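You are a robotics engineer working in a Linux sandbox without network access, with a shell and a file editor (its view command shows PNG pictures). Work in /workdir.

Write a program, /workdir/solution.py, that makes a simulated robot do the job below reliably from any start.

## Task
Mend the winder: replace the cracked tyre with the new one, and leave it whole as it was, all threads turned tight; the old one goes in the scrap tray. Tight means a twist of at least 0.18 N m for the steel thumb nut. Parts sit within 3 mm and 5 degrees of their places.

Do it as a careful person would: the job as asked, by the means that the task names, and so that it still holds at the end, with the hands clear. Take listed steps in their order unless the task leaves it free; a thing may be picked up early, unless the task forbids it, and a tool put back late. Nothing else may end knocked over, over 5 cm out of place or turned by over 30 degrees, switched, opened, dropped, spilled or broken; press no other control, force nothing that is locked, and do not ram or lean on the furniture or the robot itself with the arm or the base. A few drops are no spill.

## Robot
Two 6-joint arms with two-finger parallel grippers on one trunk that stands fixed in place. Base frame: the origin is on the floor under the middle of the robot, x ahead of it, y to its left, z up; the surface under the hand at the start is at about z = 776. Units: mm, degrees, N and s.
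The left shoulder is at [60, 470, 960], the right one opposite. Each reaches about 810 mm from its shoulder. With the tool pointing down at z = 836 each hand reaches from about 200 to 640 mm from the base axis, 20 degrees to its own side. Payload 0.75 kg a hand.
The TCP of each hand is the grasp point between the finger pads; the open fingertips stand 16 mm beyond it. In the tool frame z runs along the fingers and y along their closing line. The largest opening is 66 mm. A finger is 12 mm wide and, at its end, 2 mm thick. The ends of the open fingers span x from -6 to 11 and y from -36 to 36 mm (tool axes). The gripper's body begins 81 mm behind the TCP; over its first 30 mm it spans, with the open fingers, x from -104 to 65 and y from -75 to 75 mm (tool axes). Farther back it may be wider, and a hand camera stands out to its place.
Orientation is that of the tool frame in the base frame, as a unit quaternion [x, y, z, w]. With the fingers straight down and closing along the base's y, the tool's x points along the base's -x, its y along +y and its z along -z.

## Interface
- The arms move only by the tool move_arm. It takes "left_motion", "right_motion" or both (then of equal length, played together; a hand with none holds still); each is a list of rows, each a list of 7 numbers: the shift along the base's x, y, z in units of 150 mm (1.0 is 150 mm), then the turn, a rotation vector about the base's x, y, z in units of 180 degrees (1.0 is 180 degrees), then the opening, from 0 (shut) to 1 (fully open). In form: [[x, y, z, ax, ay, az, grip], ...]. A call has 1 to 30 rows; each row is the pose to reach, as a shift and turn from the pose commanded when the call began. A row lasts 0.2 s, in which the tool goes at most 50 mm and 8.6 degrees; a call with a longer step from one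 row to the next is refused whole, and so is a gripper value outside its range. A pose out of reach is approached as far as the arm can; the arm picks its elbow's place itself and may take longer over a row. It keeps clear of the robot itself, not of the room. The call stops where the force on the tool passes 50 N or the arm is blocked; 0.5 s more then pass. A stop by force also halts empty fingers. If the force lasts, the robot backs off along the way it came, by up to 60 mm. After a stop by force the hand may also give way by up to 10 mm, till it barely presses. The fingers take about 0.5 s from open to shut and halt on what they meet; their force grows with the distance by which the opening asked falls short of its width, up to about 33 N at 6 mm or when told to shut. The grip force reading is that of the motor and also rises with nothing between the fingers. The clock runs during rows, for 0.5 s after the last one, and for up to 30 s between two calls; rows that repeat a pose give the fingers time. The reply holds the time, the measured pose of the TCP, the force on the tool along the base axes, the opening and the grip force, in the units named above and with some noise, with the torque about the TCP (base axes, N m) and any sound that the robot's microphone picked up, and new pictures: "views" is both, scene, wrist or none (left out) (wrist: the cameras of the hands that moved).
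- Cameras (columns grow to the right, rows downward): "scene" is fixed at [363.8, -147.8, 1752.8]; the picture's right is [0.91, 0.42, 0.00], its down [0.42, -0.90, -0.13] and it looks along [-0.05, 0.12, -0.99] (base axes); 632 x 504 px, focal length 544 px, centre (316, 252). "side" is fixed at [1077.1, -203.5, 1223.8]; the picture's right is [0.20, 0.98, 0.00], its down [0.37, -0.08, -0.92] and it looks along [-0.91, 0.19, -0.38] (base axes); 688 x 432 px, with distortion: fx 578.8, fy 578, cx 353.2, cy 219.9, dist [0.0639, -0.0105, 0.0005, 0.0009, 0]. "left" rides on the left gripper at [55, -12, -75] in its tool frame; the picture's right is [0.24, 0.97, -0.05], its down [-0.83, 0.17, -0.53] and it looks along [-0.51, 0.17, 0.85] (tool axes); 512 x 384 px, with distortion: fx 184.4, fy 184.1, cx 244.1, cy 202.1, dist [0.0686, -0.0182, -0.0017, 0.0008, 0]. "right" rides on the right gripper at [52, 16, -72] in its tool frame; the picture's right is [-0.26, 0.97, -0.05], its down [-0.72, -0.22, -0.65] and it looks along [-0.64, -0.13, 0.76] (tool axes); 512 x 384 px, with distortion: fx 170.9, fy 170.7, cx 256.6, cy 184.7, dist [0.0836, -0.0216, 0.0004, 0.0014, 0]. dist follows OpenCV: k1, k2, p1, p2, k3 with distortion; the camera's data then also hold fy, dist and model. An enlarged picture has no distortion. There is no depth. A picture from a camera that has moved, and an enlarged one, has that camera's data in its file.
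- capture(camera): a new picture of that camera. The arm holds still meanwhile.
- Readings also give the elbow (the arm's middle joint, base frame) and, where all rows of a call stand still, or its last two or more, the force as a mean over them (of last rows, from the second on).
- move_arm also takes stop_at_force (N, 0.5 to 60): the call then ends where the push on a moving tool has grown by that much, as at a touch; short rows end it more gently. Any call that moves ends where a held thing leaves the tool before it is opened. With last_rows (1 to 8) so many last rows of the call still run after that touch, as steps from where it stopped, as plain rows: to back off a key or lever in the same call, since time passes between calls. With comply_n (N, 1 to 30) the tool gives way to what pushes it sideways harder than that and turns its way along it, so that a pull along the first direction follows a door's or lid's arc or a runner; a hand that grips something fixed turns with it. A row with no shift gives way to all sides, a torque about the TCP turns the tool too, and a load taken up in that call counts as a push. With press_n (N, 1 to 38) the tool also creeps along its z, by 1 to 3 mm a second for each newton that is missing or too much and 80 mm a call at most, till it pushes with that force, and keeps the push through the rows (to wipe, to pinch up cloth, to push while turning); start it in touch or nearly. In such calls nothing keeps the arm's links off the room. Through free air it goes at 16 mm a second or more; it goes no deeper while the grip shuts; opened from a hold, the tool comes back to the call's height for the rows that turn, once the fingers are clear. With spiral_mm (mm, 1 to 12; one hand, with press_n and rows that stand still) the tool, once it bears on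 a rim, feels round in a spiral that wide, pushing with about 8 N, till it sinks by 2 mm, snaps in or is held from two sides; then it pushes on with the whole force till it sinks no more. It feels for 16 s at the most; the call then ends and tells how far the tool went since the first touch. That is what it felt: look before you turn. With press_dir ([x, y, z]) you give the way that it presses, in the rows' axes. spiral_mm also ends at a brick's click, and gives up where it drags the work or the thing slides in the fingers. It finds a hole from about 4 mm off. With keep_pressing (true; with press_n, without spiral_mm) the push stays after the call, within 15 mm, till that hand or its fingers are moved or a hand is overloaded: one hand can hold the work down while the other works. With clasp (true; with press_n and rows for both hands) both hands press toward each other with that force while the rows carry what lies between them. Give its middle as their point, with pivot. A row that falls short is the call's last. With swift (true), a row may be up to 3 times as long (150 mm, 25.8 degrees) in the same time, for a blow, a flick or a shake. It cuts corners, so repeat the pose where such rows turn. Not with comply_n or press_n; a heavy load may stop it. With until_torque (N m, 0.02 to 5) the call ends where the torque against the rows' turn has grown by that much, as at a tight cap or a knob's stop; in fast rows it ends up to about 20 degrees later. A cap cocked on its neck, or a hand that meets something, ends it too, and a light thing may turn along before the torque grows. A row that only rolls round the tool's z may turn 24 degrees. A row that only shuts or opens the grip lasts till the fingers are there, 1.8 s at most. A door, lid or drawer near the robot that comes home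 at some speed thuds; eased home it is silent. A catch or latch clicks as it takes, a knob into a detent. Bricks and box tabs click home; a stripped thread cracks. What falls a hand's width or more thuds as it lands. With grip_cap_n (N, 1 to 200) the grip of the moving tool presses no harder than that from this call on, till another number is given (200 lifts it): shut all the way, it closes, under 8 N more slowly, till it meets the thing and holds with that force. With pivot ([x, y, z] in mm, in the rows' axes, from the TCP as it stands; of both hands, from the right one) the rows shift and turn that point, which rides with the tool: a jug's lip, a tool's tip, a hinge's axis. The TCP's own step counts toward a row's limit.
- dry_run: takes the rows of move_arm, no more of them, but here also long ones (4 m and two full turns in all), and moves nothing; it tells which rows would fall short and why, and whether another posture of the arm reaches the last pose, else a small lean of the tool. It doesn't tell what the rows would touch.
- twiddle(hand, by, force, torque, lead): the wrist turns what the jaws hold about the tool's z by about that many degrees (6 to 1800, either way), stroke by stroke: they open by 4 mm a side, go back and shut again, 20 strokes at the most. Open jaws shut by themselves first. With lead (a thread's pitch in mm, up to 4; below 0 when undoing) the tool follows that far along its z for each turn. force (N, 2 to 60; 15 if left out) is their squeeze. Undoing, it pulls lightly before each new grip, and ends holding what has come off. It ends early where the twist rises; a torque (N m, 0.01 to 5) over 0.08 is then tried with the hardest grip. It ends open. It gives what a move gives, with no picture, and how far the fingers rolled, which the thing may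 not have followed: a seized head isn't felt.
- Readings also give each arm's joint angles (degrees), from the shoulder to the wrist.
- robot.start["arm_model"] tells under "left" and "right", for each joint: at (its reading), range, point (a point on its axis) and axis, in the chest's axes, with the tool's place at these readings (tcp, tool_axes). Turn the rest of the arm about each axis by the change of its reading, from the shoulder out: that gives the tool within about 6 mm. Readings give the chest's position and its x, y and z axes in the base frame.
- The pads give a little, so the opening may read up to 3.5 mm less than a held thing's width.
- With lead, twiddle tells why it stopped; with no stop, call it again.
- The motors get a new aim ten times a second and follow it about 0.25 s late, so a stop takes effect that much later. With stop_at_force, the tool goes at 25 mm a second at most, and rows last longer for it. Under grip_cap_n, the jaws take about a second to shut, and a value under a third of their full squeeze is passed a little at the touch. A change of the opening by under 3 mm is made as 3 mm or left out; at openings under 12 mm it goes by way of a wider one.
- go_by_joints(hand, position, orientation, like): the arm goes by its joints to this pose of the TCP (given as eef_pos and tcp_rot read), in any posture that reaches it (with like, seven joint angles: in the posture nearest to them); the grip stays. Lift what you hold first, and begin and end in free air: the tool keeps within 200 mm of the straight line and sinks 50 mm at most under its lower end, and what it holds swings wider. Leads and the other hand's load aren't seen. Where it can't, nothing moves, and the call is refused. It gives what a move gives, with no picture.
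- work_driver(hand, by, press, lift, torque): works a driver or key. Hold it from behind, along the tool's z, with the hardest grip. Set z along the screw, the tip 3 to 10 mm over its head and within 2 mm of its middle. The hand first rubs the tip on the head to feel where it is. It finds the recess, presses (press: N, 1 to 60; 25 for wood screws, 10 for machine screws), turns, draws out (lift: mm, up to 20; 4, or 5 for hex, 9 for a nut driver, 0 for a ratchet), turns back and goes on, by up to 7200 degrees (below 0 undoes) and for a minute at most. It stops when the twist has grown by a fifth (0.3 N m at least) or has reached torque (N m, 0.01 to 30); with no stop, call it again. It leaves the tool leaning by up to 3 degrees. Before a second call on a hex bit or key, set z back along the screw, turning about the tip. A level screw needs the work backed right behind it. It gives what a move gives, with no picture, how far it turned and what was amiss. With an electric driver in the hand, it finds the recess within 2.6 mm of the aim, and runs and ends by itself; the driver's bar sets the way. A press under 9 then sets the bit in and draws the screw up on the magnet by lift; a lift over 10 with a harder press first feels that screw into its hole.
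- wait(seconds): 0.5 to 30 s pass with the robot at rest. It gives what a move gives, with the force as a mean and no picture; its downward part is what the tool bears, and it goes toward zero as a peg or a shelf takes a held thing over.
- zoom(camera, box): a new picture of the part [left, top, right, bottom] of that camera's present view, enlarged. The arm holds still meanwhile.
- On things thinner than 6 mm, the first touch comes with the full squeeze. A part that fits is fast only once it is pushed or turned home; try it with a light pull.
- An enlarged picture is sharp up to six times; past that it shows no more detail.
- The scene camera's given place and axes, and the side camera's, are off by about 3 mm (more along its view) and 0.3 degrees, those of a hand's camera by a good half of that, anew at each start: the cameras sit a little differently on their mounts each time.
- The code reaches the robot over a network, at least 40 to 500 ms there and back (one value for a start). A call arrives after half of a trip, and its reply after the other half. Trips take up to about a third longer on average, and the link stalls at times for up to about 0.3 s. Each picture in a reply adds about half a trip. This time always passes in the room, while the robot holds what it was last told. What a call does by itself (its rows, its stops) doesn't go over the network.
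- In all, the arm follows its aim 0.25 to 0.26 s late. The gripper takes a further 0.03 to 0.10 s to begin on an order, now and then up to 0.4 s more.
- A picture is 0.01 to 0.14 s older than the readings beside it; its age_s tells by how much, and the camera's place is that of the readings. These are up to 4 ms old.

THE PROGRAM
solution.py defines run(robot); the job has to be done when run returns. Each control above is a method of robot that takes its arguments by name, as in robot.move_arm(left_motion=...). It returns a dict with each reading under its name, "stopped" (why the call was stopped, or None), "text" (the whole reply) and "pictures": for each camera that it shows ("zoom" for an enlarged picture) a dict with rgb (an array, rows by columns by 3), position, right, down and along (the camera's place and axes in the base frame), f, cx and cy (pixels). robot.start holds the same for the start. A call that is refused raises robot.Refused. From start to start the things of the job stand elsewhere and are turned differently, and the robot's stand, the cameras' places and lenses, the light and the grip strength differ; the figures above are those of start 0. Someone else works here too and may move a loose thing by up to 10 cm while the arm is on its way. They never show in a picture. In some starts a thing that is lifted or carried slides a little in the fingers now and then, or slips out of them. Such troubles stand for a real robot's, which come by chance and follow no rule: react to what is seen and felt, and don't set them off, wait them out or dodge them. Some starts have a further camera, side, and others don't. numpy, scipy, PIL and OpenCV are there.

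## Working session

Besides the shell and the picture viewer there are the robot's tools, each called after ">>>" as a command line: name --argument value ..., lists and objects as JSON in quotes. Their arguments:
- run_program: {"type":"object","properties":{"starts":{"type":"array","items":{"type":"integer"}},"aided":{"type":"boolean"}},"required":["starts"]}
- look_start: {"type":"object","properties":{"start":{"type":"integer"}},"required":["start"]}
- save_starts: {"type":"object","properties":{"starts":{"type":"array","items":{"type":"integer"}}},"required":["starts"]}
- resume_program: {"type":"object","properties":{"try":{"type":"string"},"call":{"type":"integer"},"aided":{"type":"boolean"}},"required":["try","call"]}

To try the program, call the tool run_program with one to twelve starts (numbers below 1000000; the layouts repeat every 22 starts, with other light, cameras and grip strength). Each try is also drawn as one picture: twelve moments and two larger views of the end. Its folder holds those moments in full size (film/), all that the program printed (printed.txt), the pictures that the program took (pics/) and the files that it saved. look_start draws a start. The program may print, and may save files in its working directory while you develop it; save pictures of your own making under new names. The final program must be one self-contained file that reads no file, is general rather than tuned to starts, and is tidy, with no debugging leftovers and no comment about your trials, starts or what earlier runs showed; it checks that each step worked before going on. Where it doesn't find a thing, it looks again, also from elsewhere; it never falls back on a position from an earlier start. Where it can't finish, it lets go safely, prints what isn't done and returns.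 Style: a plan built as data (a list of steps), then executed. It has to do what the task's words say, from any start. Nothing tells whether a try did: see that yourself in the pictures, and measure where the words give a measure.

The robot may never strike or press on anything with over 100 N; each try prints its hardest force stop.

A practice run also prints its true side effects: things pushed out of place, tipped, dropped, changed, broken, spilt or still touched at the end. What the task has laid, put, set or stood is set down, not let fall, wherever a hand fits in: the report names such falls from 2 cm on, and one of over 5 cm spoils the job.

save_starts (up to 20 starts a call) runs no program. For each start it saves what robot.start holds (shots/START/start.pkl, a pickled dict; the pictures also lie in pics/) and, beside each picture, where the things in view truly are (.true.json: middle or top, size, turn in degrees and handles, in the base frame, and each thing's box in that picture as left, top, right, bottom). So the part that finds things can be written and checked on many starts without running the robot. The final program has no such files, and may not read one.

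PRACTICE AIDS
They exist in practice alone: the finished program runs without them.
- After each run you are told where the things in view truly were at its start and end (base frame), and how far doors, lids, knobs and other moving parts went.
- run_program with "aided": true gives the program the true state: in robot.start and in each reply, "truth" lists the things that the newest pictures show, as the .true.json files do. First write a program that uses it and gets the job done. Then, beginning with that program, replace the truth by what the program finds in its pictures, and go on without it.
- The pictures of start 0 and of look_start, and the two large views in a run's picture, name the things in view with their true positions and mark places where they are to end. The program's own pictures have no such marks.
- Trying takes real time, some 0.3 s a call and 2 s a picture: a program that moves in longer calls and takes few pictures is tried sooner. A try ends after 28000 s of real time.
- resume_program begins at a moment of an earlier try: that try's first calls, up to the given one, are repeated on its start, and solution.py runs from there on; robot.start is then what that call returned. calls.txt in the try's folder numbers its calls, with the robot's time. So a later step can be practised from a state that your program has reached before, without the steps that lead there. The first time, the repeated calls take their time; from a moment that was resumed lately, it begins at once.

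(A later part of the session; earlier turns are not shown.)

```bash
cd /workdir && cat src/10_geom.py src/20_fit.py src/25_shapes.py
```

```text
# ---------------------------------------------------------------- poses

def turn(axis, degrees):
    return cv2.Rodrigues(np.asarray(axis, float) * np.radians(degrees))[0]


def rotvec(R):
    """The rotation vector of a matrix, in degrees."""
    return Rotation.from_matrix(R).as_rotvec(degrees=True)


def pose(position=(0, 0, 0), R=None):
    T = np.eye(4)
    T[:3, 3] = position
    if R is not None:
        T[:3, :3] = R
    return T


def apply(T, points):
    return np.asarray(points, float) @ T[:3, :3].T + T[:3, 3]


def unit(v):
    v = np.asarray(v, float)
    return v / np.maximum(norm(v, axis=-1, keepdims=True), 1e-9)


def wrap(degrees):
    return (degrees + 180.0) % 360.0 - 180.0


def heading(v):
    return np.degrees(np.arctan2(v[1], v[0]))


def cross(a, b):
    return np.array([a[1] * b[2] - a[2] * b[1], a[2] * b[0] - a[0] * b[2], a[0] * b[1] - a[1] * b[0]])


def swing(a, b):
    """The shortest rotation that takes direction a to direction b."""
    return turn(unit(cross(a, b)), angle(a, b))


def angle(a, b):
    return np.degrees(np.arctan2(norm(cross(a, b)), np.dot(a, b)))


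def difference(goal, now):
    """The shift and turn from one pose to another."""
    return np.r_[goal[:3, 3] - now[:3, 3], rotvec(goal[:3, :3] @ now[:3, :3].T)]


def displaced(T, change):
    return pose(T[:3, 3] + change[:3], turn(change[3:], 1) @ T[:3, :3])


def raised(T, height):
    return pose(height * UP) @ T


def sized(T, factor):
    return T @ np.diag([factor, factor, factor, 1.0])


# ---------------------------------------------------------------- pictures and outline fitting

class View:
    """A picture with its camera, and the bodies (solid, pose) that screen part of it."""

    def __init__(self, picture, screens=()):
        self.rgb = np.asarray(picture["rgb"])
        self.size = np.array(self.rgb.shape[1::-1])
        self.eye = np.array(picture["position"], float)
        axes = np.array([picture["right"], picture["down"], picture["along"]], float).T
        self.R = Rotation.from_matrix(axes).as_matrix()
        self.f = np.array([picture["f"], picture.get("fy", picture["f"])], float)
        self.centre = np.array([picture["cx"], picture["cy"]], float) - 0.5
        self.dist = np.array(picture.get("dist", np.zeros(5)), float)
        self.screens = list(screens)
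        self.smooth = cv2.GaussianBlur(self.rgb.astype(np.float32), (0, 0), 0.8)

    def project(self, points):
        c = (np.asarray(points, float) - self.eye) @ self.R
        depth = np.maximum(c[..., 2], 1e-3)
        x, y = c[..., 0] / depth, c[..., 1] / depth
        k1, k2, p1, p2, k3 = self.dist
        r2 = np.minimum(x * x + y * y, 3.0)
        gain = 1 + r2 * (k1 + r2 * (k2 + r2 * k3))
        bend = 2 * np.clip(p1 * y + p2 * x, -0.1, 0.1)
        uv = np.stack([x * (gain + bend) + p2 * r2, y * (gain + bend) + p1 * r2], -1)
        return uv * self.f + self.centre

    def inside(self, uv, margin=3):
        return np.all((uv > margin) & (uv < self.size - 1 - margin), axis=-1)

    def shows(self, points):
        shown = self.inside(self.project(points))
        for solid, where in self.screens:
            shown[shown] = ~solid.hides(apply(inv(where), points[shown]), apply(inv(where), self.eye))
        return shown

    def pixels_per_mm(self, point):
        return self.f[0] / max((point - self.eye) @ self.R[:, 2], 1.0)

    def sample(self, uv):
        uv = np.clip(uv, -1e4, 1e4).astype(np.float32)
        return cv2.remap(self.smooth, uv[..., 0], uv[..., 1], cv2.INTER_LINEAR,
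                         borderMode=cv2.BORDER_REPLICATE)


def log_colour(rgb):
    """Brightness, warmth and redness on a log scale, where light and colour cast only add a constant."""
    return np.log(np.asarray(rgb, np.float32) + 20) @ OPPONENT


class Solid:
    """A convex body, perhaps with a bore.

    Its edges are rows of point, tangent and two face normals. Its contrast, where known, is
    the change of log colour on leaving it across its outline.
    """
    bore = 0.0
    rounding = 0.0
    creases = False
    contrast = ANY

    def flanks(self, eye):
        return np.zeros((0, 3)), np.zeros((0, 3))

    def outline(self, eye):
        """Points and tangents of the edges that show from the eye."""
        point, tangent, a, b = np.moveaxis(self.edges, 1, 0)
        sight = unit(eye - point)
        facing_a, facing_b = (a * sight).sum(1) > 0, (b * sight).sum(1) > 0
        rim = facing_a != facing_b
        out = unit(np.cross(tangent, sight))
        flip = np.where((out * (a + b)).sum(1) < 0, -1.0, 1.0)[:, None]
        out, tangent = out * flip, tangent * flip
        point = point + self.rounding * (np.where(rim[:, None], out, unit(a + b)) - a - b)
        keep = rim | (facing_a & facing_b & self.creases)
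        flank, along = self.flanks(eye)
        return np.vstack([point[keep], flank]), np.vstack([tangent[keep], along])

    def hides(self, points, eye):
        way = eye - points
        room = self.offsets - 0.15 - 0.45 * self.rounding - points @ self.normals.T
        rate = way @ self.normals.T
        at = room / np.where(np.abs(rate) < 1e-9, 1e-9, rate)
        enter = np.where(rate <= -1e-9, at, 0).max(1).clip(0)
        leave = np.where(rate > -1e-9, at, 1).min(1).clip(max=1)
        hit = enter < leave
        if self.bore:
            ends = [norm((points + t[:, None] * way)[:, :2] - self.at, axis=1) for t in (enter, leave)]
            hit &= np.maximum(*ends) > self.bore + 0.15 + 0.45 * self.rounding
        return hit


class Drum(Solid):
    """An upright cylinder or ring."""
    RIDGES = (-1, 1)        # its upright lines, as shares of the half of its side that shows

    def __init__(self, radius, foot, top, at=(0, 0), bore=0.0, rounding=0.0, creases=False, contrast=ANY):
        self.radius, self.foot, self.top, self.at = radius, foot, top, np.array(at, float)
        self.bore, self.rounding, self.creases, self.contrast = bore, rounding, creases, contrast
        edges = []
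        for r, side in [(radius, 1)] + [(bore, -1)] * (bore > 0):
            out = circle(int(12 + 3 * r))
            for z, face in ((top, UP), (foot, -UP)):
                edges.append(np.stack([out * r + [*at, z], np.cross(UP, out), out * side, out * 0 + face], 1))
        self.edges = np.vstack(edges)
        out = circle(40)
        self.normals = np.vstack([out, UP, -UP])
        self.offsets = np.r_[radius + out[:, :2] @ self.at, top, -foot]

    def flanks(self, eye):
        towards = eye[:2] - self.at
        if norm(towards) < 1.2 * self.radius:
            return super().flanks(eye)
        spread = np.degrees(np.arccos(self.radius / norm(towards)))
        heights = np.arange(self.foot + self.rounding + 1, self.top - self.rounding, 2.5)
        points = [turn(UP, heading(towards) + s * spread)[:, 0] * self.radius + [*self.at, z]
                  for s in self.RIDGES for z in heights]
        return np.reshape(points, (-1, 3)), np.outer(np.repeat(np.sign(self.RIDGES), len(heights)), UP)


class Knurl(Drum):
    RIDGES = np.linspace(-1, 1, 14)


class Block(Solid):
    def __init__(self, low, high, rounding=0.0, pitch=3.0, contrast=ANY):
        self.rounding, self.contrast = rounding, contrast
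        self.low, self.high = np.array(low, float), np.array(high, float)
        axes, edges = np.eye(3), []
        for i, s, t in itertools.product(range(3), (-1, 1), (-1, 1)):
            j, k = (i + 1) % 3, (i + 2) % 3
            for along in np.arange(low[i] + rounding + 1, high[i] - rounding - 0.5, pitch):
                point = np.where(s * axes[j] + t * axes[k] > 0, self.high, self.low)
                point[i] = along
                edges.append([point, axes[i], s * axes[j], t * axes[k]])
        self.edges = np.array(edges)
        self.normals = np.vstack([axes, -axes])
        self.offsets = np.r_[self.high, -self.low]


class Hull(Solid):
    """A body without an outline: it only hides things or stands in their way."""
    edges = np.zeros((0, 4, 3))

    def __init__(self, corners):
        planes = ConvexHull(corners).equations
        self.normals, self.offsets = planes[:, :3], -planes[:, 3]

    def distance(self, points):
        return (points @ self.normals.T - self.offsets).max(1).min()


class Taper(Hull):
    """The body between two polygons, of which the first is its free end."""

    def __init__(self, end, root, contrast):
        end, root = np.array(end, float), np.array(root, float)
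        super().__init__(np.vstack([end, root]))
        self.contrast = contrast
        sides = unit(np.cross(np.roll(root, -1, 0) - root, root - end))
        sides *= np.sign(((root - root.mean(0)) * sides).sum(1))[:, None]
        cap = unit(end.mean(0) - root.mean(0))
        lines = [(end[i], root[i], sides[i - 1], sides[i]) for i in range(len(end))]
        lines += [(end[i - 1], end[i], sides[i - 1], cap) for i in range(len(end))]
        self.edges = np.array([[p + d * unit(q - p), unit(q - p), a, b]
                               for p, q, a, b in lines for d in np.arange(0.8, norm(q - p) - 0.5, 0.8)])


def circle(count):
    a = np.arange(count) * 2 * np.pi / count
    return np.stack([np.cos(a), np.sin(a), 0 * a], 1)


def visible_outline(view, solids, T):
    """The outline points of a body at pose T that the view shows: points, tangents, solid numbers."""
    eye = apply(inv(T), view.eye)
    parts = [solid.outline(eye) for solid in solids]
    points, tangents = (np.vstack([part[i] for part in parts]) for i in (0, 1))
    owner = np.concatenate([np.full(len(part[0]), i) for i, part in enumerate(parts)])
    keep = view.shows(apply(T, points))
    for solid in solids:
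        keep &= ~solid.hides(points, eye)
    return points[keep], tangents[keep], owner[keep]


def in_picture(view, T, points, tangents):
    """Pixels of outline points, the outline's outward normals there, and how much of it each stands for."""
    uv = view.project(apply(T, points))
    along = unit(view.project(apply(T, points + 0.2 * tangents)) - uv)
    sight = unit(apply(inv(T), view.eye) - points)
    return uv, along[:, ::-1] * [-1, 1], norm(np.cross(tangents, sight), axis=1)


def edge_offsets(view, uv, normals, contrasts, reach):
    """For each outline pixel the way along its normal to the likeliest edge, and that edge's weight."""
    steps = np.arange(-int(2 * reach) - 3, int(2 * reach) + 4)
    line = uv[:, None] + steps[None, :, None] * normals[:, None]
    beside = (normals[:, ::-1] * [1, -1])[:, None]
    left, middle, right = (view.sample(line + k * beside) for k in (-1.2, 0, 1.2))
    profile = (left + middle + right) / 3
    level = ndimage.maximum_filter1d(profile, 9, axis=1) + ndimage.minimum_filter1d(profile, 9, axis=1) + 40
    change = (profile[:, 2:] - profile[:, :-2]) / level[:, 1:-1] @ OPPONENT
    slope = np.where(contrasts.any(1)[:, None], np.einsum("psk,pk->ps", change, contrasts).clip(0),
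                     norm(change, axis=2))
    before, here, after = slope[:, :-2], slope[:, 1:-1], slope[:, 2:]
    steps = steps[2:-2]
    askew = 1.5 * norm((right - left) / level @ OPPONENT, axis=2)[:, 2:-2]
    weight = here ** 2 / (here ** 2 + askew ** 2 + EDGE_SLOPE ** 2) * ((here >= before) & (here > after))
    best = np.argmax(weight * here ** 0.3 * np.exp(-0.5 * (steps / reach) ** 2), axis=1)
    pick = np.arange(len(uv)), best
    bulge = np.maximum(2 * here[pick] - before[pick] - after[pick], 1e-6)
    return steps[best] + np.clip((after[pick] - before[pick]) / (2 * bulge), -0.5, 0.5), weight[pick]


def edge_directions(colour, faint):
    """Cosine and sine of twice the slope's direction, fading out where the slope is faint."""
    gx, gy = (cv2.Sobel(colour, cv2.CV_32F, *order, scale=1 / 8) for order in ((1, 0), (0, 1)))
    xx, xy, yy = (gx * gx).sum(2), (gx * gy).sum(2), (gy * gy).sum(2)
    return np.dstack([xx - yy, 2 * xy]) / (xx + yy + faint ** 2)[..., None]


def likely_shifts(view, solids, T, radius, count):
    """Poses, shifted across the view by up to the radius, where the outline lies best on edges."""
    points, tangents, _ = visible_outline(view, solids, T)
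    if len(points) < 12:
        return [T]
    every = max(1, len(points) // 300)
    uv, normals, lengths = in_picture(view, T, points[::every], tangents[::every])
    scale = view.pixels_per_mm(apply(T, points.mean(0)))
    step = max(1.0, radius * scale / 22)
    colour = cv2.GaussianBlur(log_colour(view.smooth), (0, 0), 0.4 * step)
    fields = cv2.GaussianBlur(edge_directions(colour, 1.6 * EDGE_SLOPE), (0, 0), 0.7 * step + 0.5)
    span = np.arange(-radius * scale, radius * scale + 0.1, step)
    shifts = np.stack(np.meshgrid(span, span), -1)
    spots = (uv[:, None] + shifts.reshape(1, -1, 2)).astype(np.float32)
    found = cv2.remap(fields, spots[..., 0], spots[..., 1], cv2.INTER_LINEAR)
    wanted = np.stack([normals[:, 0] ** 2 - normals[:, 1] ** 2, 2 * normals[:, 0] * normals[:, 1]], 1)
    score = np.einsum("psk,pk->s", found, wanted * lengths[:, None]).reshape(shifts.shape[:2])
    peaks = score == ndimage.maximum_filter(score, 5)
    best = shifts[peaks][np.argsort(-score[peaks])[:count]]
    return [pose(view.R[:, :2] @ shift / scale) @ T for shift in best]


def refine(view, solids, T, freedom, reaches):
    """Move a body's pose until its outline lies on the picture's edges.

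    freedom holds the spreads that the pose is allowed: three shifts in mm along the body's
    axes, three turns in degrees about them, and its size in percent. The fit's support is the
    share of the outline that has found edges; weakest is the same for its worst side.
    """
    freedom, moved = np.maximum(freedom, 1e-4), np.zeros(7)
    contrasts = np.array([solid.contrast for solid in solids], float)

    def changed(d):
        return T @ pose(d[:3], turn(d[3:6], 1) * (1 + d[6] / 100))

    for reach in reaches:
        points, tangents, owner = visible_outline(view, solids, T)
        if len(points) < 12:
            return Fit(T, 0.0, 0.0, 0)
        uv, normals, lengths = in_picture(view, T, points, tangents)
        offset, weight = edge_offsets(view, uv, normals, contrasts[owner], reach)
        J = np.stack([((view.project(apply(changed(0.01 * e), points)) - uv) * normals).sum(1) / 0.01
                      for e in np.eye(7)], 1)
        d = np.zeros(7)
        for spread in (1.0, 0.6, 0.4, 0.4):
            w = lengths * weight / (1 + ((offset - J @ d) / (spread * reach)) ** 2) ** 2 / reach ** 2
            d = np.linalg.solve((J.T * w) @ J + np.diag(freedom ** -2.0),
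                                (J.T * w) @ offset - moved / freedom ** 2)
        T, moved = changed(d), moved + d
    good = weight * np.exp(-0.5 * ((offset - J @ d) / 1.2) ** 2)
    sides = (normals @ circle(12)[:, :2].T > 0.7) * lengths[:, None]
    return Fit(T, good @ lengths / lengths.sum(), np.min((good @ sides + 0.2) / (sides.sum(0) + 1)), lengths.sum())


def fit(view, solids, T, freedom, search=0.0, tries=3):
    """The best fit of a body to a view, from a guess that may be off by the search radius."""
    fits = [refine(view, solids, T, freedom, NARROW)]
    if search:
        fits += [refine(view, solids, guess, freedom, reaches)
                 for guess in likely_shifts(view, solids, T, search, tries) for reaches in (NARROW, WIDE)]
    return max(fits, key=lambda f: f.support)


def merit(found):
    """How much of the picture a fit explains, beyond what chance would."""
    return (found.support + found.weakest - 0.45) * found.length


# ---------------------------------------------------------------- shapes
# Nominal sizes in mm; the common size factor is measured. The winder's frame stands on the table
# under the spindle, with x towards the motor. A part's frame is in the middle of its underside.

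def winder_body():
    return [Block((-102.4, -47.8, 0), (79.4, 47.8, 16.4), rounding=3.6, contrast=BLUE),
            Block((22.8, -30.8, 5), (74.6, 30.8, 33), rounding=8, pitch=6),
            Block((53.6, -9.45, 33), (64.9, 9.45, 34.7), rounding=0.3, pitch=1.5, contrast=RED),
            Drum(3.85, 33, 45.7, (27.85, 0), creases=True),
            Drum(13.4, 51.1, 54.6, SPOOL),
            Drum(12.2, 19.9, 51.1, SPOOL, creases=True),
            Drum(13.4, 16.4, 19.9, SPOOL),
            Drum(7.6, 30.7, 31.7, (-78.6, -27))]


def spindle_shape():
    return [Drum(18.1, 33.4, 37.5, rounding=0.3), Drum(13.75, 34, 46, rounding=1.3),
            Drum(2.55, 40, 64.8, rounding=1.8)]


def tyre_shape(contrast):
    return [Drum(23.05, 0.1, 10.5, bore=14.3, rounding=1.9, contrast=contrast)]


def disc_shape():
    return [Drum(18, 0, 8.7, bore=3.5, rounding=0.6, creases=True)]


def nut_shape():
    return [Knurl(12.5, 3.85, 13.45, rounding=1.4), Drum(11.5, 3.85, 13.45, creases=True),
            Drum(3.2, 13.35, 13.45), Drum(7.2, 0, 5, bore=4.2, creases=True)]


def can(radius, foot, top):
    return Hull(np.vstack([circle(20) * radius + z * UP for z in (foot, top)]))


def finger_shape(opening):
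    sections = [(18, 6, 4), (-30, 17, 23), (-60, 22, 32), (-85, 22, 32)]
    return [Hull([(x * half, side * (opening / 2 + y), z)
                  for z, half, thickness in sections for x in (-1, 1) for y in (-2, thickness)])
            for side in (-1, 1)]


def fingertip_shape(opening):
    def section(side, back, front, inner, outer, z):
        return [(x, side * (opening / 2 + y), z)
                for x, y in ((back, inner), (front, inner), (front, outer), (back, outer))]
    return [Taper(section(side, -1.3, 8.55, 0.1, 1.9, FINGERTIP), section(side, -10.2, 14.0, 2.45, 12.7, -10), BLACK)
            for side in (-1, 1)]


def hand_shape(shut, opening):
    """The room that the hand takes up while its fingers go from one width to another."""
    sections = [(FINGERTIP, -1.5, 8.7, 2), (-10, -10.5, 14, 13), (-50, -20, 22, 32), (-81, -22, 22, 32)]
    fingers = [Hull([(x, side * y, z) for z, back, front, thickness in sections
                     for x in (back, front) for y in (shut / 2, opening / 2 + thickness)]) for side in (-1, 1)]
    body = Hull(list(itertools.product((-110, 65), (-75, 75), (-81, -200))))
    camera = Hull(list(itertools.product((35, 75), (-35, 35), (-58, -90))))
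    return fingers + [body, camera]


class Part:
    """A loose part, and what is known of where it is. It is gripped by the first drum of its shape."""

    def __init__(self, name, shape, tint, seat, entry, mounted=True):
        rim = shape[0]
        self.name, self.shape, self.tint = name, shape, np.array(tint)
        self.radius, self.height, self.thickness = rim.radius, rim.top, rim.top - rim.foot
        self.middle = UP * (rim.top + rim.foot) / 2
        self.reversible = len(shape) == 1
        self.seat, self.entry = seat, entry     # its underside's level when home, and where it meets its guide
        self.level = seat if mounted else None  # its present level on the spindle
        self.pose = None                        # where it lies when it is off the spindle

    def cover(self, level=0.0, margin=0.0):
        return can(self.radius + 1 + margin, level - margin, level + self.height + 0.5 + margin)

    def rise(self, R):
        """How high its middle is over its lowest point when it is turned so."""
        return max(drum.radius * norm(R[:2, 2]) + (self.middle[2] - z) * R[2, 2]
                   for drum in self.shape for z in (drum.foot, drum.top))

    def centred(self, point, R):
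        return pose(point, R) @ pose(-self.middle)

    def ways_to_lie(self):
        tilts = (0, 30, 60, 90) if self.reversible else (0, 35, 65, 90, 115, 145, 180)
        return [turn(axis, tilt) for tilt in tilts for axis in circle(int(1 + 11 * np.sin(np.radians(tilt))))]


def parts_list():
    return [Part("thumb nut", nut_shape(), (-0.15, -0.05, 0.0), 56.1, STUD_TOP),
            Part("clamp disc", disc_shape(), (-0.45, 0.85, 0.25), 47.9, STUD_TOP),
            Part("cracked tyre", tyre_shape(ANY), (-0.5, 0.5, 0.22), 37.3, HUB_TOP),
            Part("new tyre", tyre_shape(BLACK), (-1.0, 0.0, 0.03), 37.3, HUB_TOP, mounted=False)]
```

```bash
cd /workdir && cat src/35_arm.py; cat build.sh; cat dev/rec.py; ls runs/037_start22002 runs/037_start220011; ls runs/037_start22002/pics | tail -60; cat runs/037_start22002/printed.txt; cat runs/037_start220011/printed.txt
```

```text
class Arm:
    """One arm. Its public poses are true poses: the readings with their measured error taken out."""
    ROW_UNITS = np.array([150, 150, 150, 180, 180, 180.0])
    STIFFNESS = np.array([1.25, 3.0, 3.5, 0.3, 0.6, 0.2])   # N m for each degree that a command leads
    SHOULDER = 1

    def __init__(self, robot, side):
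        self.robot, self.side = robot, side
        self.chain = Chain(robot.start, side)
        self.reply = robot.start
        self.aim = self.read                # the pose last commanded
        self.aim_known = False
        self.opening = WIDE_OPEN
        self.bias = np.zeros(6)             # how far the friction bands lie off the usual ones
        self.error = np.zeros(6)
        self.idle_twist = 0.0               # the wrist's own friction
        self.load, self.hold = None, None   # the part in the fingers, and the tool's pose in its frame
        self.parked = self.calibrated = False
        self.lens = robot.start["pictures"][side]
        axes = np.array([self.lens[name] for name in ("right", "down", "along")]).T
        self.mount = inv(self.read) @ pose(self.lens["position"], axes)

    # Readings

    def reading(self, name):
        return np.array(self.reply[f"{self.side}_{name}"], float)

    @property
    def read(self):
        return pose(self.reading("eef_pos"), Rotation.from_quat(self.reading("tcp_rot")).as_matrix())

    @property
    def joints(self):
        q = self.reading("joint angles")[Chain.JOINTS]
        return q + self.chain.small_step(q, difference(self.read, self.chain.forward(q)[0]), 1.5, 0.7)

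    @property
    def width(self):
        return float(self.reading("grip_width"))

    @property
    def tool(self):
        return displaced(self.read, self.error_at(self.read))

    @property
    def load_pose(self):
        return self.tool @ inv(self.hold)

    def bearing(self, point):
        return heading(point[:2] - self.chain.shoulder[:2])

    def radius(self, point):
        return norm(point[..., :2] - self.chain.shoulder[:2], axis=-1)

    def error_at(self, T):
        """The readings' error swings round with the arm's first joint."""
        return (self.error.reshape(2, 3) @ turn(UP, self.bearing(T[:3, 3])).T).ravel()

    def learn(self, true_pose):
        swung = turn(UP, self.bearing(true_pose[:3, 3]))
        self.error = (difference(true_pose, self.read).reshape(2, 3) @ swung).ravel()

    def over(self, place, hold, roll=0.0):
        """The tool's pose with this hold on an upright part; at roll 0 its camera is on the shoulder's side."""
        point = place[:3, 3]
        return pose(point, turn(UP, self.bearing(point) + roll + 90 - heading(hold[:, 1]))) @ hold

    # Camera

    def look(self, point=None, radius=None):
        """The hand camera's view; given a point and a radius there, enlarged on that."""
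        return self.mounted(photograph(self.robot, self.side, self.mounted(self.lens), point, radius))

    def mounted(self, picture):
        place = dict(zip(("right", "down", "along", "position"), (self.tool @ self.mount)[:3].T))
        return View({**picture, **place}, [(finger, self.tool) for finger in finger_shape(self.width)])

    def calibrate_camera(self):
        """Correct the camera's place on the hand by where it sees the fingertips."""
        shifts = []
        for opening in (62, 36):
            self.set_grip(opening)
            view = self.look(apply(self.tool, (3, 0, 8)), 15 + opening / 2)
            view.screens = []
            guesses = [self.tool @ pose(nearer * unit(self.mount[:3, 3])) for nearer in np.linspace(-7.5, 7.5, 7)]
            tips = max((fit(view, fingertip_shape(self.width), guess, (3, 3, 3, 0, 0, 0, 0), search=5, tries=1)
                        for guess in guesses), key=lambda f: f.support)
            if tips.support > SURE:
                shifts.append(apply(inv(self.tool), tips.pose[:3, 3]))
        if shifts:
            self.mount = pose(-np.mean(shifts, axis=0)) @ self.mount

    # Commands

    def band(self, q):
        """The least and the greatest lead of the command over the joints that their friction bears."""
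        reach = self.radius(apply(self.chain.forward(q)[0], (0, 0, -150)))
        return self.bias + [[-0.15, -0.0054 * reach - 0.05, -0.62, -0.14, -0.07, -0.22],
                            [0.15, -0.0017 * reach + 0.61, -0.18, 0.14, 0.17, 0.22]]

    def lead_for(self, before, after, lead):
        """The command's lead that takes the joints from before to after, through their friction."""
        low, high = self.band(after)
        return np.select([after - before > 0.04, after - before < -0.04], [high, low], lead)

    def note_bias(self, moved):
        q = self.joints
        off = self.chain.inverse(self.aim, q) - q - self.lead_for(q - moved, q, 0)
        self.bias += (np.abs(moved) > [0.15, 0.5, 0.15, 0.15, 0.15, 0.15]) * np.clip(off / 2, -0.3, 0.3)

    def take_reply(self, reply, aim):
        self.reply, self.aim, self.parked = reply, aim, False
        if reply["stopped"] or "out of reach" in reply["text"]:
            self.aim, self.aim_known = self.read, False
        if self.load and self.width < self.load.radius:
            part, self.load = self.load, None
            part.pose = part.level = None
            self.set_grip(part.radius)
            raise Setback(f"the {part.name} slipped out of the fingers")

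    def motion(self, changes):
        """The rows for these changes of the present aim."""
        rows = [[*map(float, change / self.ROW_UNITS), self.opening / WIDE_OPEN] for change in changes]
        return {f"{self.side}_motion": rows}

    def clears_trunk(self, T):
        with_margin = difference(pose((-8, 0, -5)) @ T, self.aim)
        return "body" not in self.robot.dry_run(**self.motion([with_margin]))["text"]

    def send(self, changes, **options):
        self.take_reply(self.robot.move_arm(**self.motion(changes), **options), displaced(self.aim, changes[-1]))

    def play(self, aims, **options):
        aims = in_short_steps(self.aim, aims)
        for first in range(0, len(aims), 16):
            self.send([difference(aim, self.aim) for aim in aims[first:first + 16]], **options)
            self.check_arrival()

    def check_arrival(self):
        if self.reply["stopped"]:
            raise Setback(f"the {self.side} arm was {self.reply['stopped']}")

    def jump(self, command):
        """In free air, command these joint angles outright. The robot's aim is then known exactly."""
        aim = self.chain.forward(command)[0]
        try:
            reply = self.robot.go_by_joints(
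                hand=self.side, position=aim[:3, 3].tolist(), like=np.insert(command, 2, 0).tolist(),
                orientation=Rotation.from_matrix(aim[:3, :3]).as_quat().tolist())
        except self.robot.Refused:
            self.play([aim])
        else:
            self.aim_known = True
            self.take_reply(reply, aim)
            self.check_arrival()

    def anchor(self):
        if not self.aim_known:
            self.jump(self.joints + self.band(self.joints).mean(0))

    def give_up(self):
        """Stop straining towards a pose that the arm is kept from."""
        self.aim, self.aim_known = self.read, False
        self.anchor()
        raise Setback(f"the {self.side} arm doesn't get there")

        self.opening = float(np.clip(opening, 0, WIDE_OPEN))
        self.play([self.aim] * 2)

    # Moves in free air

    def travel(self, *goals, step=25.0):
        """Go along straight lines through the goals, with the wrist rolling the way that its range allows."""
        self.anchor()
        self.bias = np.zeros(6)
        here, q = self.read, self.joints
        before, lead, aims = q, self.band(q).mean(0), []
        for goal in goals:
            goal = self.chain.within_reach(displaced(goal, -self.error_at(goal)))
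            roll = self.chain.roll_sense * (wrap(self.chain.inverse(goal, q)[5]) - q[5])
            way = difference(goal @ pose(R=turn(UP, -roll)), here)
            count = int(max(norm(way[:3]) / step, (norm(way[3:]) + abs(roll)) / 7.5)) + 1
            for share in np.arange(1, count + 1) / count:
                before, q = q, self.chain.inverse(displaced(here, way * share) @ pose(R=turn(UP, roll * share)), q)
                lead = self.lead_for(before, q, lead)
                aims.append(self.chain.forward(q + lead)[0])
            here = goal
        self.play(aims)
        if norm((here - self.read)[:3, 3]) > 20:
            self.give_up()

    def nudge(self, change):
        """A small move. The stiff shoulder joint rests if the others can do it."""
        q = self.joints
        move = self.chain.small_step(q, change, 0.5, [0.01, 100, 0.01, 0.01, 0.01, 0.01])
        if norm(self.chain.forward(q)[1] @ move - change) > 0.9 or norm(change[:3]) > 20:
            move = self.chain.inverse(displaced(self.read, change), q) - q
        self.jump(q + move + self.lead_for(q, q + move, self.band(q).mean(0)))
        moved = self.joints - q
        self.note_bias(moved)
        self.bias += ((np.abs(move) > 0.04) & (np.abs(moved) < 0.3 * np.abs(move))) * np.clip(move / 2, -0.3, 0.3)

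    def settle(self, goal, across=0.7, height=1.2):
        """Nudge the fingertips to within these distances of the goal, as far as friction allows."""
        goal = self.chain.within_reach(displaced(goal, -self.error_at(goal)))
        for slack in np.linspace(1, 2, 10):
            miss = difference(goal @ TIPS, self.read @ TIPS) / slack
            if norm(miss[:2]) < across and abs(miss[2]) < height and norm(miss[3:]) < 1.2:
                break
            self.nudge(difference(goal, self.read))

    def roll_to(self, roll):
        self.anchor()
        self.roll(-roll - self.chain.roll_sense * self.joints[5])

    def tare(self, sense):
        """Note what torque it takes to wring the empty hand this way."""
        self.roll_to(20 * sense)
        self.idle_twist += np.mean([self.wring(5 * sense) for _ in range(8)])

    # Moves in touch

    def roll(self, degrees, step=22.0, **options):
        """Turn about the wrist's axis, clockwise from above if positive. Returns how far it went."""
        start, count = self.joints[5], int(abs(degrees) / step) + 1
        self.send([np.r_[0, 0, 0, self.aim[:3, 2] * degrees * (i + 1) / count] for i in range(count)], **options)
        return self.chain.roll_sense * (self.joints[5] - start)

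    def wring(self, degrees):
        """Turn about the middle of the pads, where the grip is firmest. Returns the twist that this meets."""
        count, middle = int(abs(degrees) / 5) + 1, pose((PAD_MIDDLE, 0, 0))
        self.play([self.aim @ middle @ pose(R=turn(UP, degrees * (i + 1) / count)) @ inv(middle)
                   for i in range(count)])
        return -np.sign(degrees) * self.reading("torque") @ self.read[:3, 2] - self.idle_twist

    def creep(self, goal, force, steer=5.0):
        """Feel straight down or up to the goal, steering over the first stretch.

        Ends early where the way is barred with that force. Returns the height still to go.
        """
        start = self.tool[2, 3]
        sense = np.sign(goal[2, 3] - start)
        limit = force + (FRICTION_UP if sense > 0 else FRICTION_DOWN)
        for _ in range(int(abs(goal[2, 3] - start) / 2) + 14):
            q, height = self.joints, self.tool[2, 3]
            miss = difference(goal @ TIPS, self.tool @ TIPS)
            if sense * miss[2] < 0.5:
                break
            change = np.r_[0.6 * miss[:2] * (abs(height - start) < steer), 2.2 * sense, 0, 0, 0]
            command = self.chain.inverse(self.aim, q)
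            low, high = (q + self.band(q))[:, self.SHOULDER]
            edge = (-np.inf, low + 0.25) if sense > 0 else (high - 0.25, np.inf)
            command[self.SHOULDER] = np.clip(command[self.SHOULDER], *edge)
            self.play([self.chain.forward(command + self.chain.small_step(q, change, 1.0, 0.3))[0]])
            barred = -sense * self.reading("ft_force")[2] - limit
            if barred > 8 or barred > 0 and abs(self.tool[2, 3] - height) < 1.0:
                break
        else:
            if barred < -force:
                self.give_up()
        return sense * (goal[2, 3] - self.tool[2, 3])

    def bear(self, force):
        """Bear down with this force, and push no other way."""
        q = self.joints
        levers = np.degrees(self.chain.forward(q)[1][2]) / 1000
        lead = self.lead_for(q, q - levers * (force > 0), self.band(q).mean(0)) - force * levers / self.STIFFNESS
        way = difference(self.chain.forward(q + lead)[0], self.aim)
        self.play([displaced(self.aim, way * share) for share in (0.5, 0.8, 1.0)])


def in_short_steps(start, aims):
    """The same poses, with more between them where a step is too long for one row."""
    steps = []
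    for aim in aims:
        way = difference(aim, start)
        count = int(max(norm(way[:3]) / 48, norm(way[3:]) / 8.3)) + 1
        steps += [displaced(start, way * (i + 1) / count) for i in range(count)]
        start = aim
    return steps


def photograph(robot, camera, view, point, radius):
    """A new picture from a camera; given a point, enlarged on that radius round it."""
    if point is None:
        return robot.capture(camera=camera)["pictures"][camera]
    half = np.clip(radius * view.pixels_per_mm(point), view.size[1] / 12, view.size[1] / 2.4)
    half = half * view.size / view.size[1]
    middle = np.clip(view.project(point), half, view.size - half)
    box = [int(v) for v in (*(middle - half), *(middle + half))]
    return robot.zoom(camera=camera, box=box)["pictures"]["zoom"]
#!/bin/bash
# build.sh [final] | [STOP_AT] [resume-run step]
cd /workdir
if [ "$1" = final ]; then cat src/*.py > solution.py; else
{ cat src/*.py; echo "STOP_AT=${1:-99}"; if [ -n "$2" ]; then echo "RESUME=('$2',$3)"; grep "^== $3 " runs/$2/trace.txt >&2; else echo "RESUME=None"; fi; cat dev/rec.py $EXTRA; } > solution.py; fi
python3 -c "exec(open('solution.py').read())"
# ---- dev recorder ----
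import pickle as _pk, traceback as _tb, sys as _sys, os as _os, time as _time
np.set_printoptions(precision=1,suppress=True,linewidth=250)
_LOG=None
def _log(*a): print(*a,file=_LOG,flush=True)
class _Rec:
    def __init__(s,robot):
        s._r=robot; s.start=robot.start; s.Refused=robot.Refused; s.log=[('start',{},s._pack(robot.start))]; s.n=0; s.truth={}
    def _pack(s,r):
        if not isinstance(r,dict): return r
        r=dict(r)
        r['pictures']={c:{**p,'rgb':None} for c,p in (r.get('pictures') or {}).items()}
        return r
    def __getattr__(s,n):
        f=getattr(s._r,n)
        def g(**k):
            try: r=f(**k)
            except s.Refused as e: _log('REFUSED',n,e); raise
            s.n+=1; s.log.append((n,k,s._pack(r)))
            for t in r.get('truth') or []: s.truth[t['name']]=t
            if r.get('stopped'): _log('      STOP',r['stopped'])
            for l in r['text'].split('\n'):
                if 'sound' in l or 'heard' in l: _log('      SOUND',l)
            return r
        return g
_FITS=[]
def _wrap(cls,name,after):
    f=getattr(cls,name)
    def g(self,*a,**k):
        n=REC.n
        r=f(self,*a,**k); t=after(self,r,n,*a,**k)
        if t: _log(f'{REC.n:4d} {name}',*t)
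        return r
    setattr(cls,name,g)
def _rel(T):
    W=M.winder if M.winder is not None else pose()
    return f'{T[:3,3]-W[:3,3]} tilt {np.degrees(T[:2,2])}'
def _st(a): return f"{a.side[0]} {_rel(a.tool)} j6 {a.joints[5]:.0f} F{a.reading('ft_force')} tw {-a.reading('torque')@a.read[:3,2]-a.idle_twist:.2f} w {a.width} sp {a.chain.spare_reach(a.read):.0f}"
_fit=fit
def fit(view,solids,T,freedom,*a,**k):
    r=_fit(view,solids,T,freedom,*a,**k);who=_sys._getframe(1).f_code.co_name
    for d in(2,3,4):
        if who in('match','<genexpr>','<listcomp>'):who=_sys._getframe(d).f_code.co_name
    if who=='recognise' and _FITS and _FITS[-1]['n']==REC.n:
        if _FITS[-1]['merit']<merit(r):_FITS[-1].update(pose=r.pose,support=r.support,merit=merit(r))
        return r
    if not hasattr(view,'png'): view.png=cv2.imencode('.png',view.rgb)[1]
    _FITS.append(dict(n=REC.n,who=who,view={k:v for k,v in view.__dict__.items() if k not in('rgb','smooth')},solids=solids,T=T,freedom=freedom,a=a,k=k,pose=r.pose,support=r.support,merit=merit(r)))
    _log(f'{REC.n:4d}    fit#{len(_FITS)-1} {who} {r.support:.2f} {r.weakest:.2f} n{r.length:.0f} moved {(inv(T)@r.pose)[:3,3]} {rotvec(sized(r.pose,1/norm(r.pose[:3,0]))[:3,:3]@sized(T,1/norm(T[:3,0]))[:3,:3].T)}')
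    return r
def _hold(a): H=inv(a.hold);return f'in hand {H[:3,3]} {np.degrees(H[:2,2])}'
_wrap(Arm,'settle',lambda s,r,n,g,*a:(REC.n-n,'calls miss',difference(g,s.tool),_st(s)))
_wrap(Arm,'travel',lambda s,r,n,*g,**k:('miss',difference(g[-1],s.tool),_st(s)))
_wrap(Arm,'creep',lambda s,r,n,*g,**k:(REC.n-n,'calls left %.1f'%r,_st(s)))
_wrap(Arm,'roll',lambda s,r,n,*g,**k:('%.0f'%r,_st(s)))
_wrap(Arm,'wring',lambda s,r,n,*g,**k:(_st(s),))
_wrap(Arm,'set_grip',lambda s,r,n,*g,**k:(_st(s),s.reading('finger_force')))
_wrap(Bench,'sight',lambda s,r,n,a,*g,**k:('err',a.error,'W',s.winder[:3,3],'%.1f'%heading(s.winder[:,0])))
_wrap(Bench,'calibrate',lambda s,r,n,a:REC.n>n and ('table %.1f size %.3f'%(s.table,s.size),'mount',a.mount[:3,3]))
_wrap(Arm,'calibrate_camera',lambda a,r,n:('mount',a.mount[:3,3]))
_wrap(Bench,'inspect_load',lambda s,r,n,a:(_hold(a),_rel(a.tool@inv(a.hold))))
_wrap(Bench,'gauge',lambda s,r,n,*a:(_rel(r.pose),'level %.2f'%s.level_of(r.pose)))
_wrap(Planner,'best_grasp',lambda s,r,n,p,*a,**k:(r[0].side,r[1:],p.name,_rel(s.place_of(p)),'%.0f'%angle(s.place_of(p)[:3,2],UP),_tr(p.name)))
_wrap(Arm,'tare',lambda s,r,n,f:(f,'%.3f'%s.idle_twist))
_wrap(Arm,'bear',lambda s,r,n,f:(f,_st(s)))
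_wrap(Bench,'recognise',lambda s,r,n,v,p,*a:(p.name,None if r is None else (apply(r.pose,p.middle),'%.0f'%angle(r.pose[:3,2],UP),'%.2f %.2f'%r[1:3]),_tr(p.name)))
def _tr(name): return [('TRUE',t.get('centre'),t.get('tilt')) for k,t in REC.truth.items() if name in k]
def _state(m):
    ps=list(m.parts.values())
    return dict(m={k:v for k,v in m.__dict__.items() if k not in('robot','arms','fixed','parts','body','main','nut')},fixed={k:{a:b for a,b in v.__dict__.items() if a not in('smooth','png')} for k,v in m.fixed.items()},
        arms=[{k:(v.name if k=='load' and v else v) for k,v in a.__dict__.items() if k not in('robot','chain','lens','reply')} for a in m.arms],
        main=m.arms.index(m.main) if m.__dict__.get('main') else None,
        parts={p.name:{k:v for k,v in p.__dict__.items() if k in('pose','level')} for p in ps})
_carry=carry_out;_CK={}
def carry_out(m,step):
    global M;M=m;i=_PLAN.index(step)
    _CK[i]=(REC.n,_pk.dumps(_state(m)));_log(f'== {i} {step.what} call {REC.n}');t=_time.process_time()
    if i==STOP_AT: raise SystemExit
    r=_carry(m,step);_log('   cpu %.0f'%(_time.process_time()-t))
    for k,t in REC.truth.items():
        if k in('steel thumb nut','brass clamp disc','cracked tyre','new tyre','table bobbin winder') and (not step.parts or step.parts[0] in k or 'winder' in k):_log('   truth',k,t.get('centre'),t.get('yaw'),t.get('tilt'))
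    return r
_print=print
def print(*a,**k):
    _print(*a,**k)
    if 'file' not in k:_log('!!',REC.n,*a)
_run=run;_PLAN=list(PLAN)
def run(robot):
    global REC,_LOG,Mender
    _LOG=open('trace.txt','w');REC=rec=_Rec(robot);first=dict(robot.start)
    try:
        if RESUME:
            first,ck=_pk.load(open(f'/workdir/runs/{RESUME[0]}/ck.pkl','rb'));rec.n,st=ck[RESUME[1]];st=_pk.loads(st)
            now,rec.start=rec.start,first;m=Mender(rec);m.__dict__.update(st['m'])
            for a,d in zip(m.arms,st['arms']):
                a.__dict__.update(d);a.load=m.parts.get(a.load);a.reply=now if 'left_eef_pos' in now else None
            if m.arms[0].reply is None:
                r=rec.wait(seconds=.5)
                for a in m.arms:a.reply=r
            for k,d in st['fixed'].items():m.fixed[k].__dict__.update(d);m.fixed[k].smooth=cv2.GaussianBlur(d['rgb'].astype(np.float32),(0,0),.8)
            if st.get('main') is not None:m.main=m.arms[st['main']]
            for n,d in st['parts'].items():m.parts[n].__dict__.update(d)
            PLAN[:]=_PLAN[RESUME[1]:];Mender=lambda r:m
        _run(rec)
    except SystemExit: pass
    except Exception: print(_tb.format_exc())
    finally:
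        _pk.dump(rec.log,open('log.pkl','wb'));_pk.dump((first,_CK),open('ck.pkl','wb'))
        plain=lambda s:(type(s).__name__,s.__dict__)
        for f in _FITS:f['solids']=[plain(s) for s in f['solids']];f['view']['screens']=[(plain(s),w) for s,w in f['view']['screens']]
        _pk.dump(_FITS,open('fits.pkl','wb'))
runs/037_start220011:
calls.txt
film
film.png
pics
printed.txt
solution.py

runs/037_start22002:
calls.txt
film
film.png
pics
printed.txt
solution.py
402_zoom.json
402_zoom.png
406_zoom.json
406_zoom.png
410_scene.json
410_scene.png
411_zoom.json
411_zoom.png
412_zoom.json
412_zoom.png
416_zoom.json
416_zoom.png
419_scene.json
419_scene.png
420_zoom.json
420_zoom.png
421_zoom.json
421_zoom.png
425_zoom.json
425_zoom.png
428_scene.json
428_scene.png
429_zoom.json
429_zoom.png
430_zoom.json
430_zoom.png
434_zoom.json
434_zoom.png
437_scene.json
437_scene.png
438_zoom.json
438_zoom.png
439_zoom.json
439_zoom.png
443_zoom.json
443_zoom.png
446_scene.json
446_scene.png
447_zoom.json
447_zoom.png
448_zoom.json
448_zoom.png
452_zoom.json
452_zoom.png
455_scene.json
455_scene.png
456_zoom.json
456_zoom.png
457_zoom.json
457_zoom.png
461_zoom.json
461_zoom.png
464_scene.json
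464_scene.png
465_zoom.json
465_zoom.png
466_zoom.json
466_zoom.png
470_zoom.json
470_zoom.png
put the clamp disc back: the clamp disc is not where it was
put the clamp disc back: the clamp disc is not where it was
put the clamp disc back: the clamp disc is not where it was
put the clamp disc back: the clamp disc is not where it was
put the clamp disc back: the clamp disc is not where it was
put the clamp disc back: the clamp disc is not where it was
put the clamp disc back: the clamp disc is not where it was
put the clamp disc back: the clamp disc is not where it was
put the clamp disc back: the clamp disc is not where it was
put the clamp disc back: the clamp disc is not where it was
Not done: put the clamp disc back; screw the thumb nut on; keep the winder in its place; tighten the thumb nut; look the work over
The thumb nut holds 0.36 N m.
look the work over: the scrap tray is not where it was
look the work over: the thumb nut is not seen on the stud
look the work over: the thumb nut is not where it was
look the work over: the thumb nut is not where it was
look the work over: the thumb nut is not where it was
look the work over: the thumb nut is not where it was
look the work over: the thumb nut is not where it was
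look the work over: the thumb nut is not where it was
look the work over: the thumb nut is not where it was
look the work over: the thumb nut is not where it was
Not done: look the work over
```

```bash
cd /workdir && cat dev/util.py | head -40; python3 - <<'E'
import cv2,numpy as np
d='runs/037_start22002/pics/'
ims=[cv2.imread(d+n+'.png') for n in ('464_scene','465_zoom','466_zoom','470_zoom')]
ims=[cv2.resize(i,(640,480)) for i in ims]
cv2.imwrite('m.png',np.vstack([np.hstack(ims[:2]),np.hstack(ims[2:])]))
E
tail -30 runs/037_start22002/calls.txt | cut -c1-220
```

```text
import pickle,glob,json,sys,time
for f in sorted(glob.glob('/workdir/src/*.py')): exec(compile(open(f).read(),f,'exec'))
np.set_printoptions(precision=2,suppress=True,linewidth=200)
def load(run,st='*'):
    d=glob.glob(f'/workdir/runs/{int(run):03d}_start{st}')[0]
    L=pickle.load(open(d+'/log.pkl','rb'))
    for n,k,r in L:
        if isinstance(r,dict):
            for p in r.get('pictures',{}).values(): p['rgb']=cv2.imdecode(p['rgb'],1)
    return L
def tool(r,S): return pose(r[S+'_eef_pos'],Rotation.from_quat(r[S+'_tcp_rot']).as_matrix())
def draw(view,items,k=2,text='',crop=None):
    im=cv2.resize(np.ascontiguousarray(view.rgb[:,:,::-1]),None,fx=k,fy=k,interpolation=cv2.INTER_CUBIC)
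    for (solids,T),col in zip(items,[(0,255,0),(255,0,255),(0,255,255),(0,0,255)]):
        p,t,o=visible_outline(view,solids,T)
        for u in (view.project(apply(T,p))+.5)*k-.5: cv2.circle(im,(int(u[0]*8),int(u[1]*8)),6,col,-1,cv2.LINE_AA,3)
    if crop is not None: im=np.ascontiguousarray(im[int(crop[1]*k):int(crop[3]*k),int(crop[0]*k):int(crop[2]*k)])
    cv2.putText(im,text,(5,22),0,.7,(0,255,255),2)
    return im
def sheet(ims,cols=3,w=640,out='/workdir/m.png',ratio=.75):
    h=int(w*ratio);o=[]
    for im in ims:
        k=min(w/im.shape[1],h/im.shape[0]);im=cv2.resize(im,None,fx=k,fy=k,interpolation=cv2.INTER_AREA)
        c=np.zeros((h,w,3),np.uint8);c[:im.shape[0],:im.shape[1]]=im[:h,:w];o.append(c)
    while len(o)%cols:o.append(o[0]*0)
    cv2.imwrite(out,np.vstack([np.hstack(o[j:j+cols]) for j in range(0,len(o),cols)]))
401 527.4 s zoom
402 533.4 s move_arm
403 537.0 s move_arm
404 537.1 s capture
405 537.3 s zoom
406 539.9 s zoom
407 543.2 s dry_run
408 547.1 s move_arm
409 550.7 s move_arm
410 550.7 s zoom
411 556.8 s move_arm
412 560.4 s move_arm
413 560.4 s capture
414 560.6 s zoom
415 563.1 s zoom
416 566.3 s dry_run
417 570.2 s move_arm
418 573.8 s move_arm
419 573.9 s zoom
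420 579.9 s move_arm
421 583.5 s move_arm
422 583.5 s capture
423 583.7 s zoom
424 586.2 s zoom
425 589.4 s dry_run
426 593.2 s move_arm
427 596.9 s move_arm
428 596.9 s zoom
429 602.8 s move_arm
430 606.4 s move_arm
```

View /workdir/m.png

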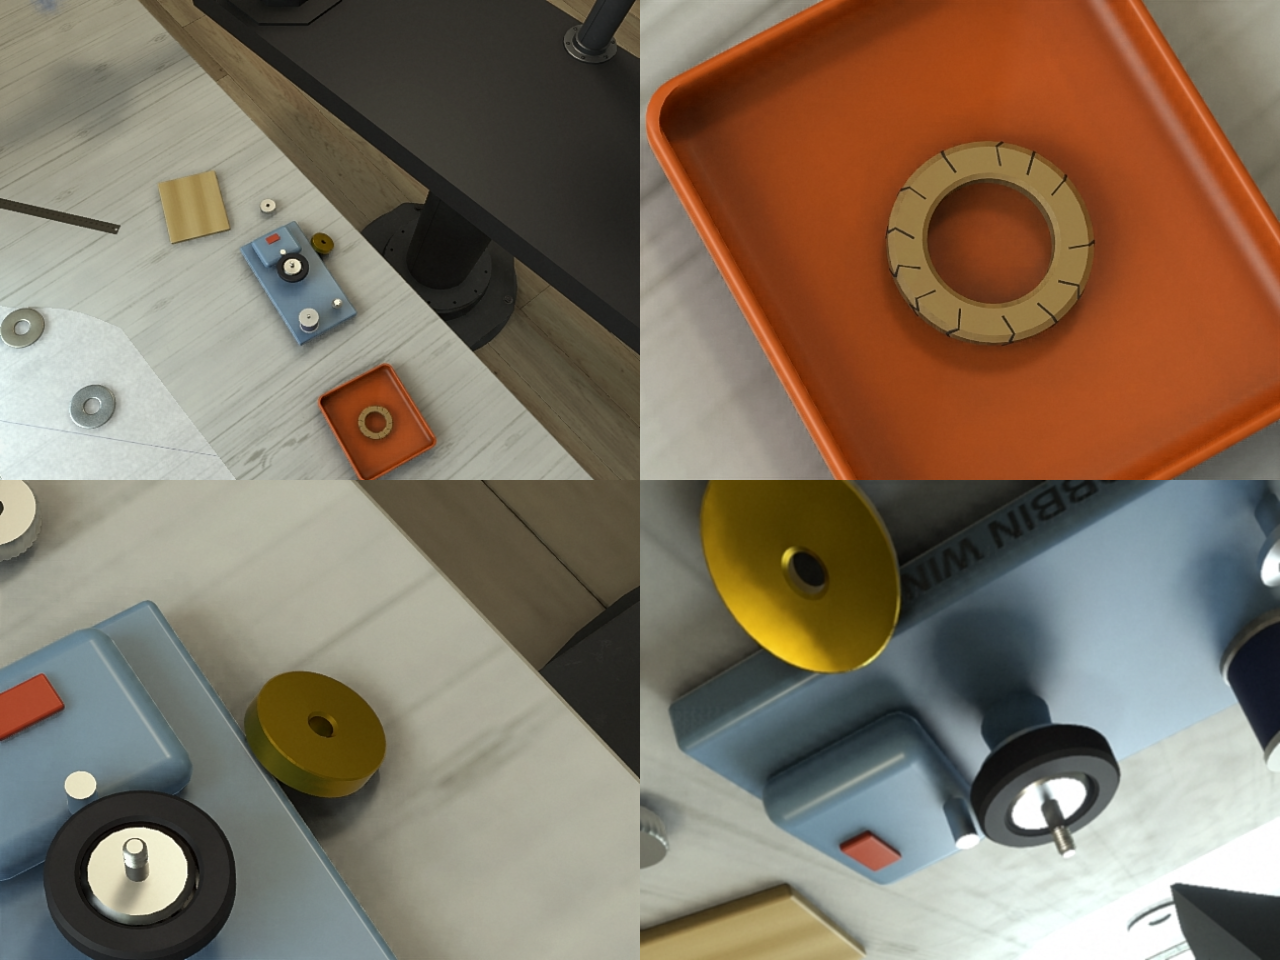

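```bash
cd /workdir && ls runs/037_start220011/pics/*.png | tail -75 | xargs -n1 basename | tr '\n' ' '
```

```text
575_right.png 577_right.png 582_right.png 583_zoom.png 585_scene.png 586_side.png 589_left.png 592_scene.png 593_zoom.png 596_zoom.png 597_right.png 601_zoom.png 603_zoom.png 612_right.png 616_right.png 617_zoom.png 619_scene.png 620_zoom.png 623_right.png 624_zoom.png 625_right.png 629_right.png 630_zoom.png 632_scene.png 633_zoom.png 636_right.png 637_zoom.png 638_right.png 642_right.png 643_zoom.png 645_scene.png 646_zoom.png 649_right.png 650_zoom.png 651_right.png 655_right.png 656_zoom.png 658_scene.png 659_zoom.png 662_right.png 663_zoom.png 664_right.png 668_right.png 669_zoom.png 671_scene.png 672_zoom.png 675_right.png 676_zoom.png 677_right.png 681_right.png 682_zoom.png 684_scene.png 685_zoom.png 688_right.png 689_zoom.png 690_right.png 694_right.png 695_zoom.png 697_scene.png 698_zoom.png 701_right.png 702_zoom.png 703_right.png 707_right.png 708_zoom.png 710_scene.png 711_zoom.png 714_right.png 715_zoom.png 716_right.png 720_right.png 721_zoom.png 723_right.png 725_zoom.png 735_zoom.png 
```

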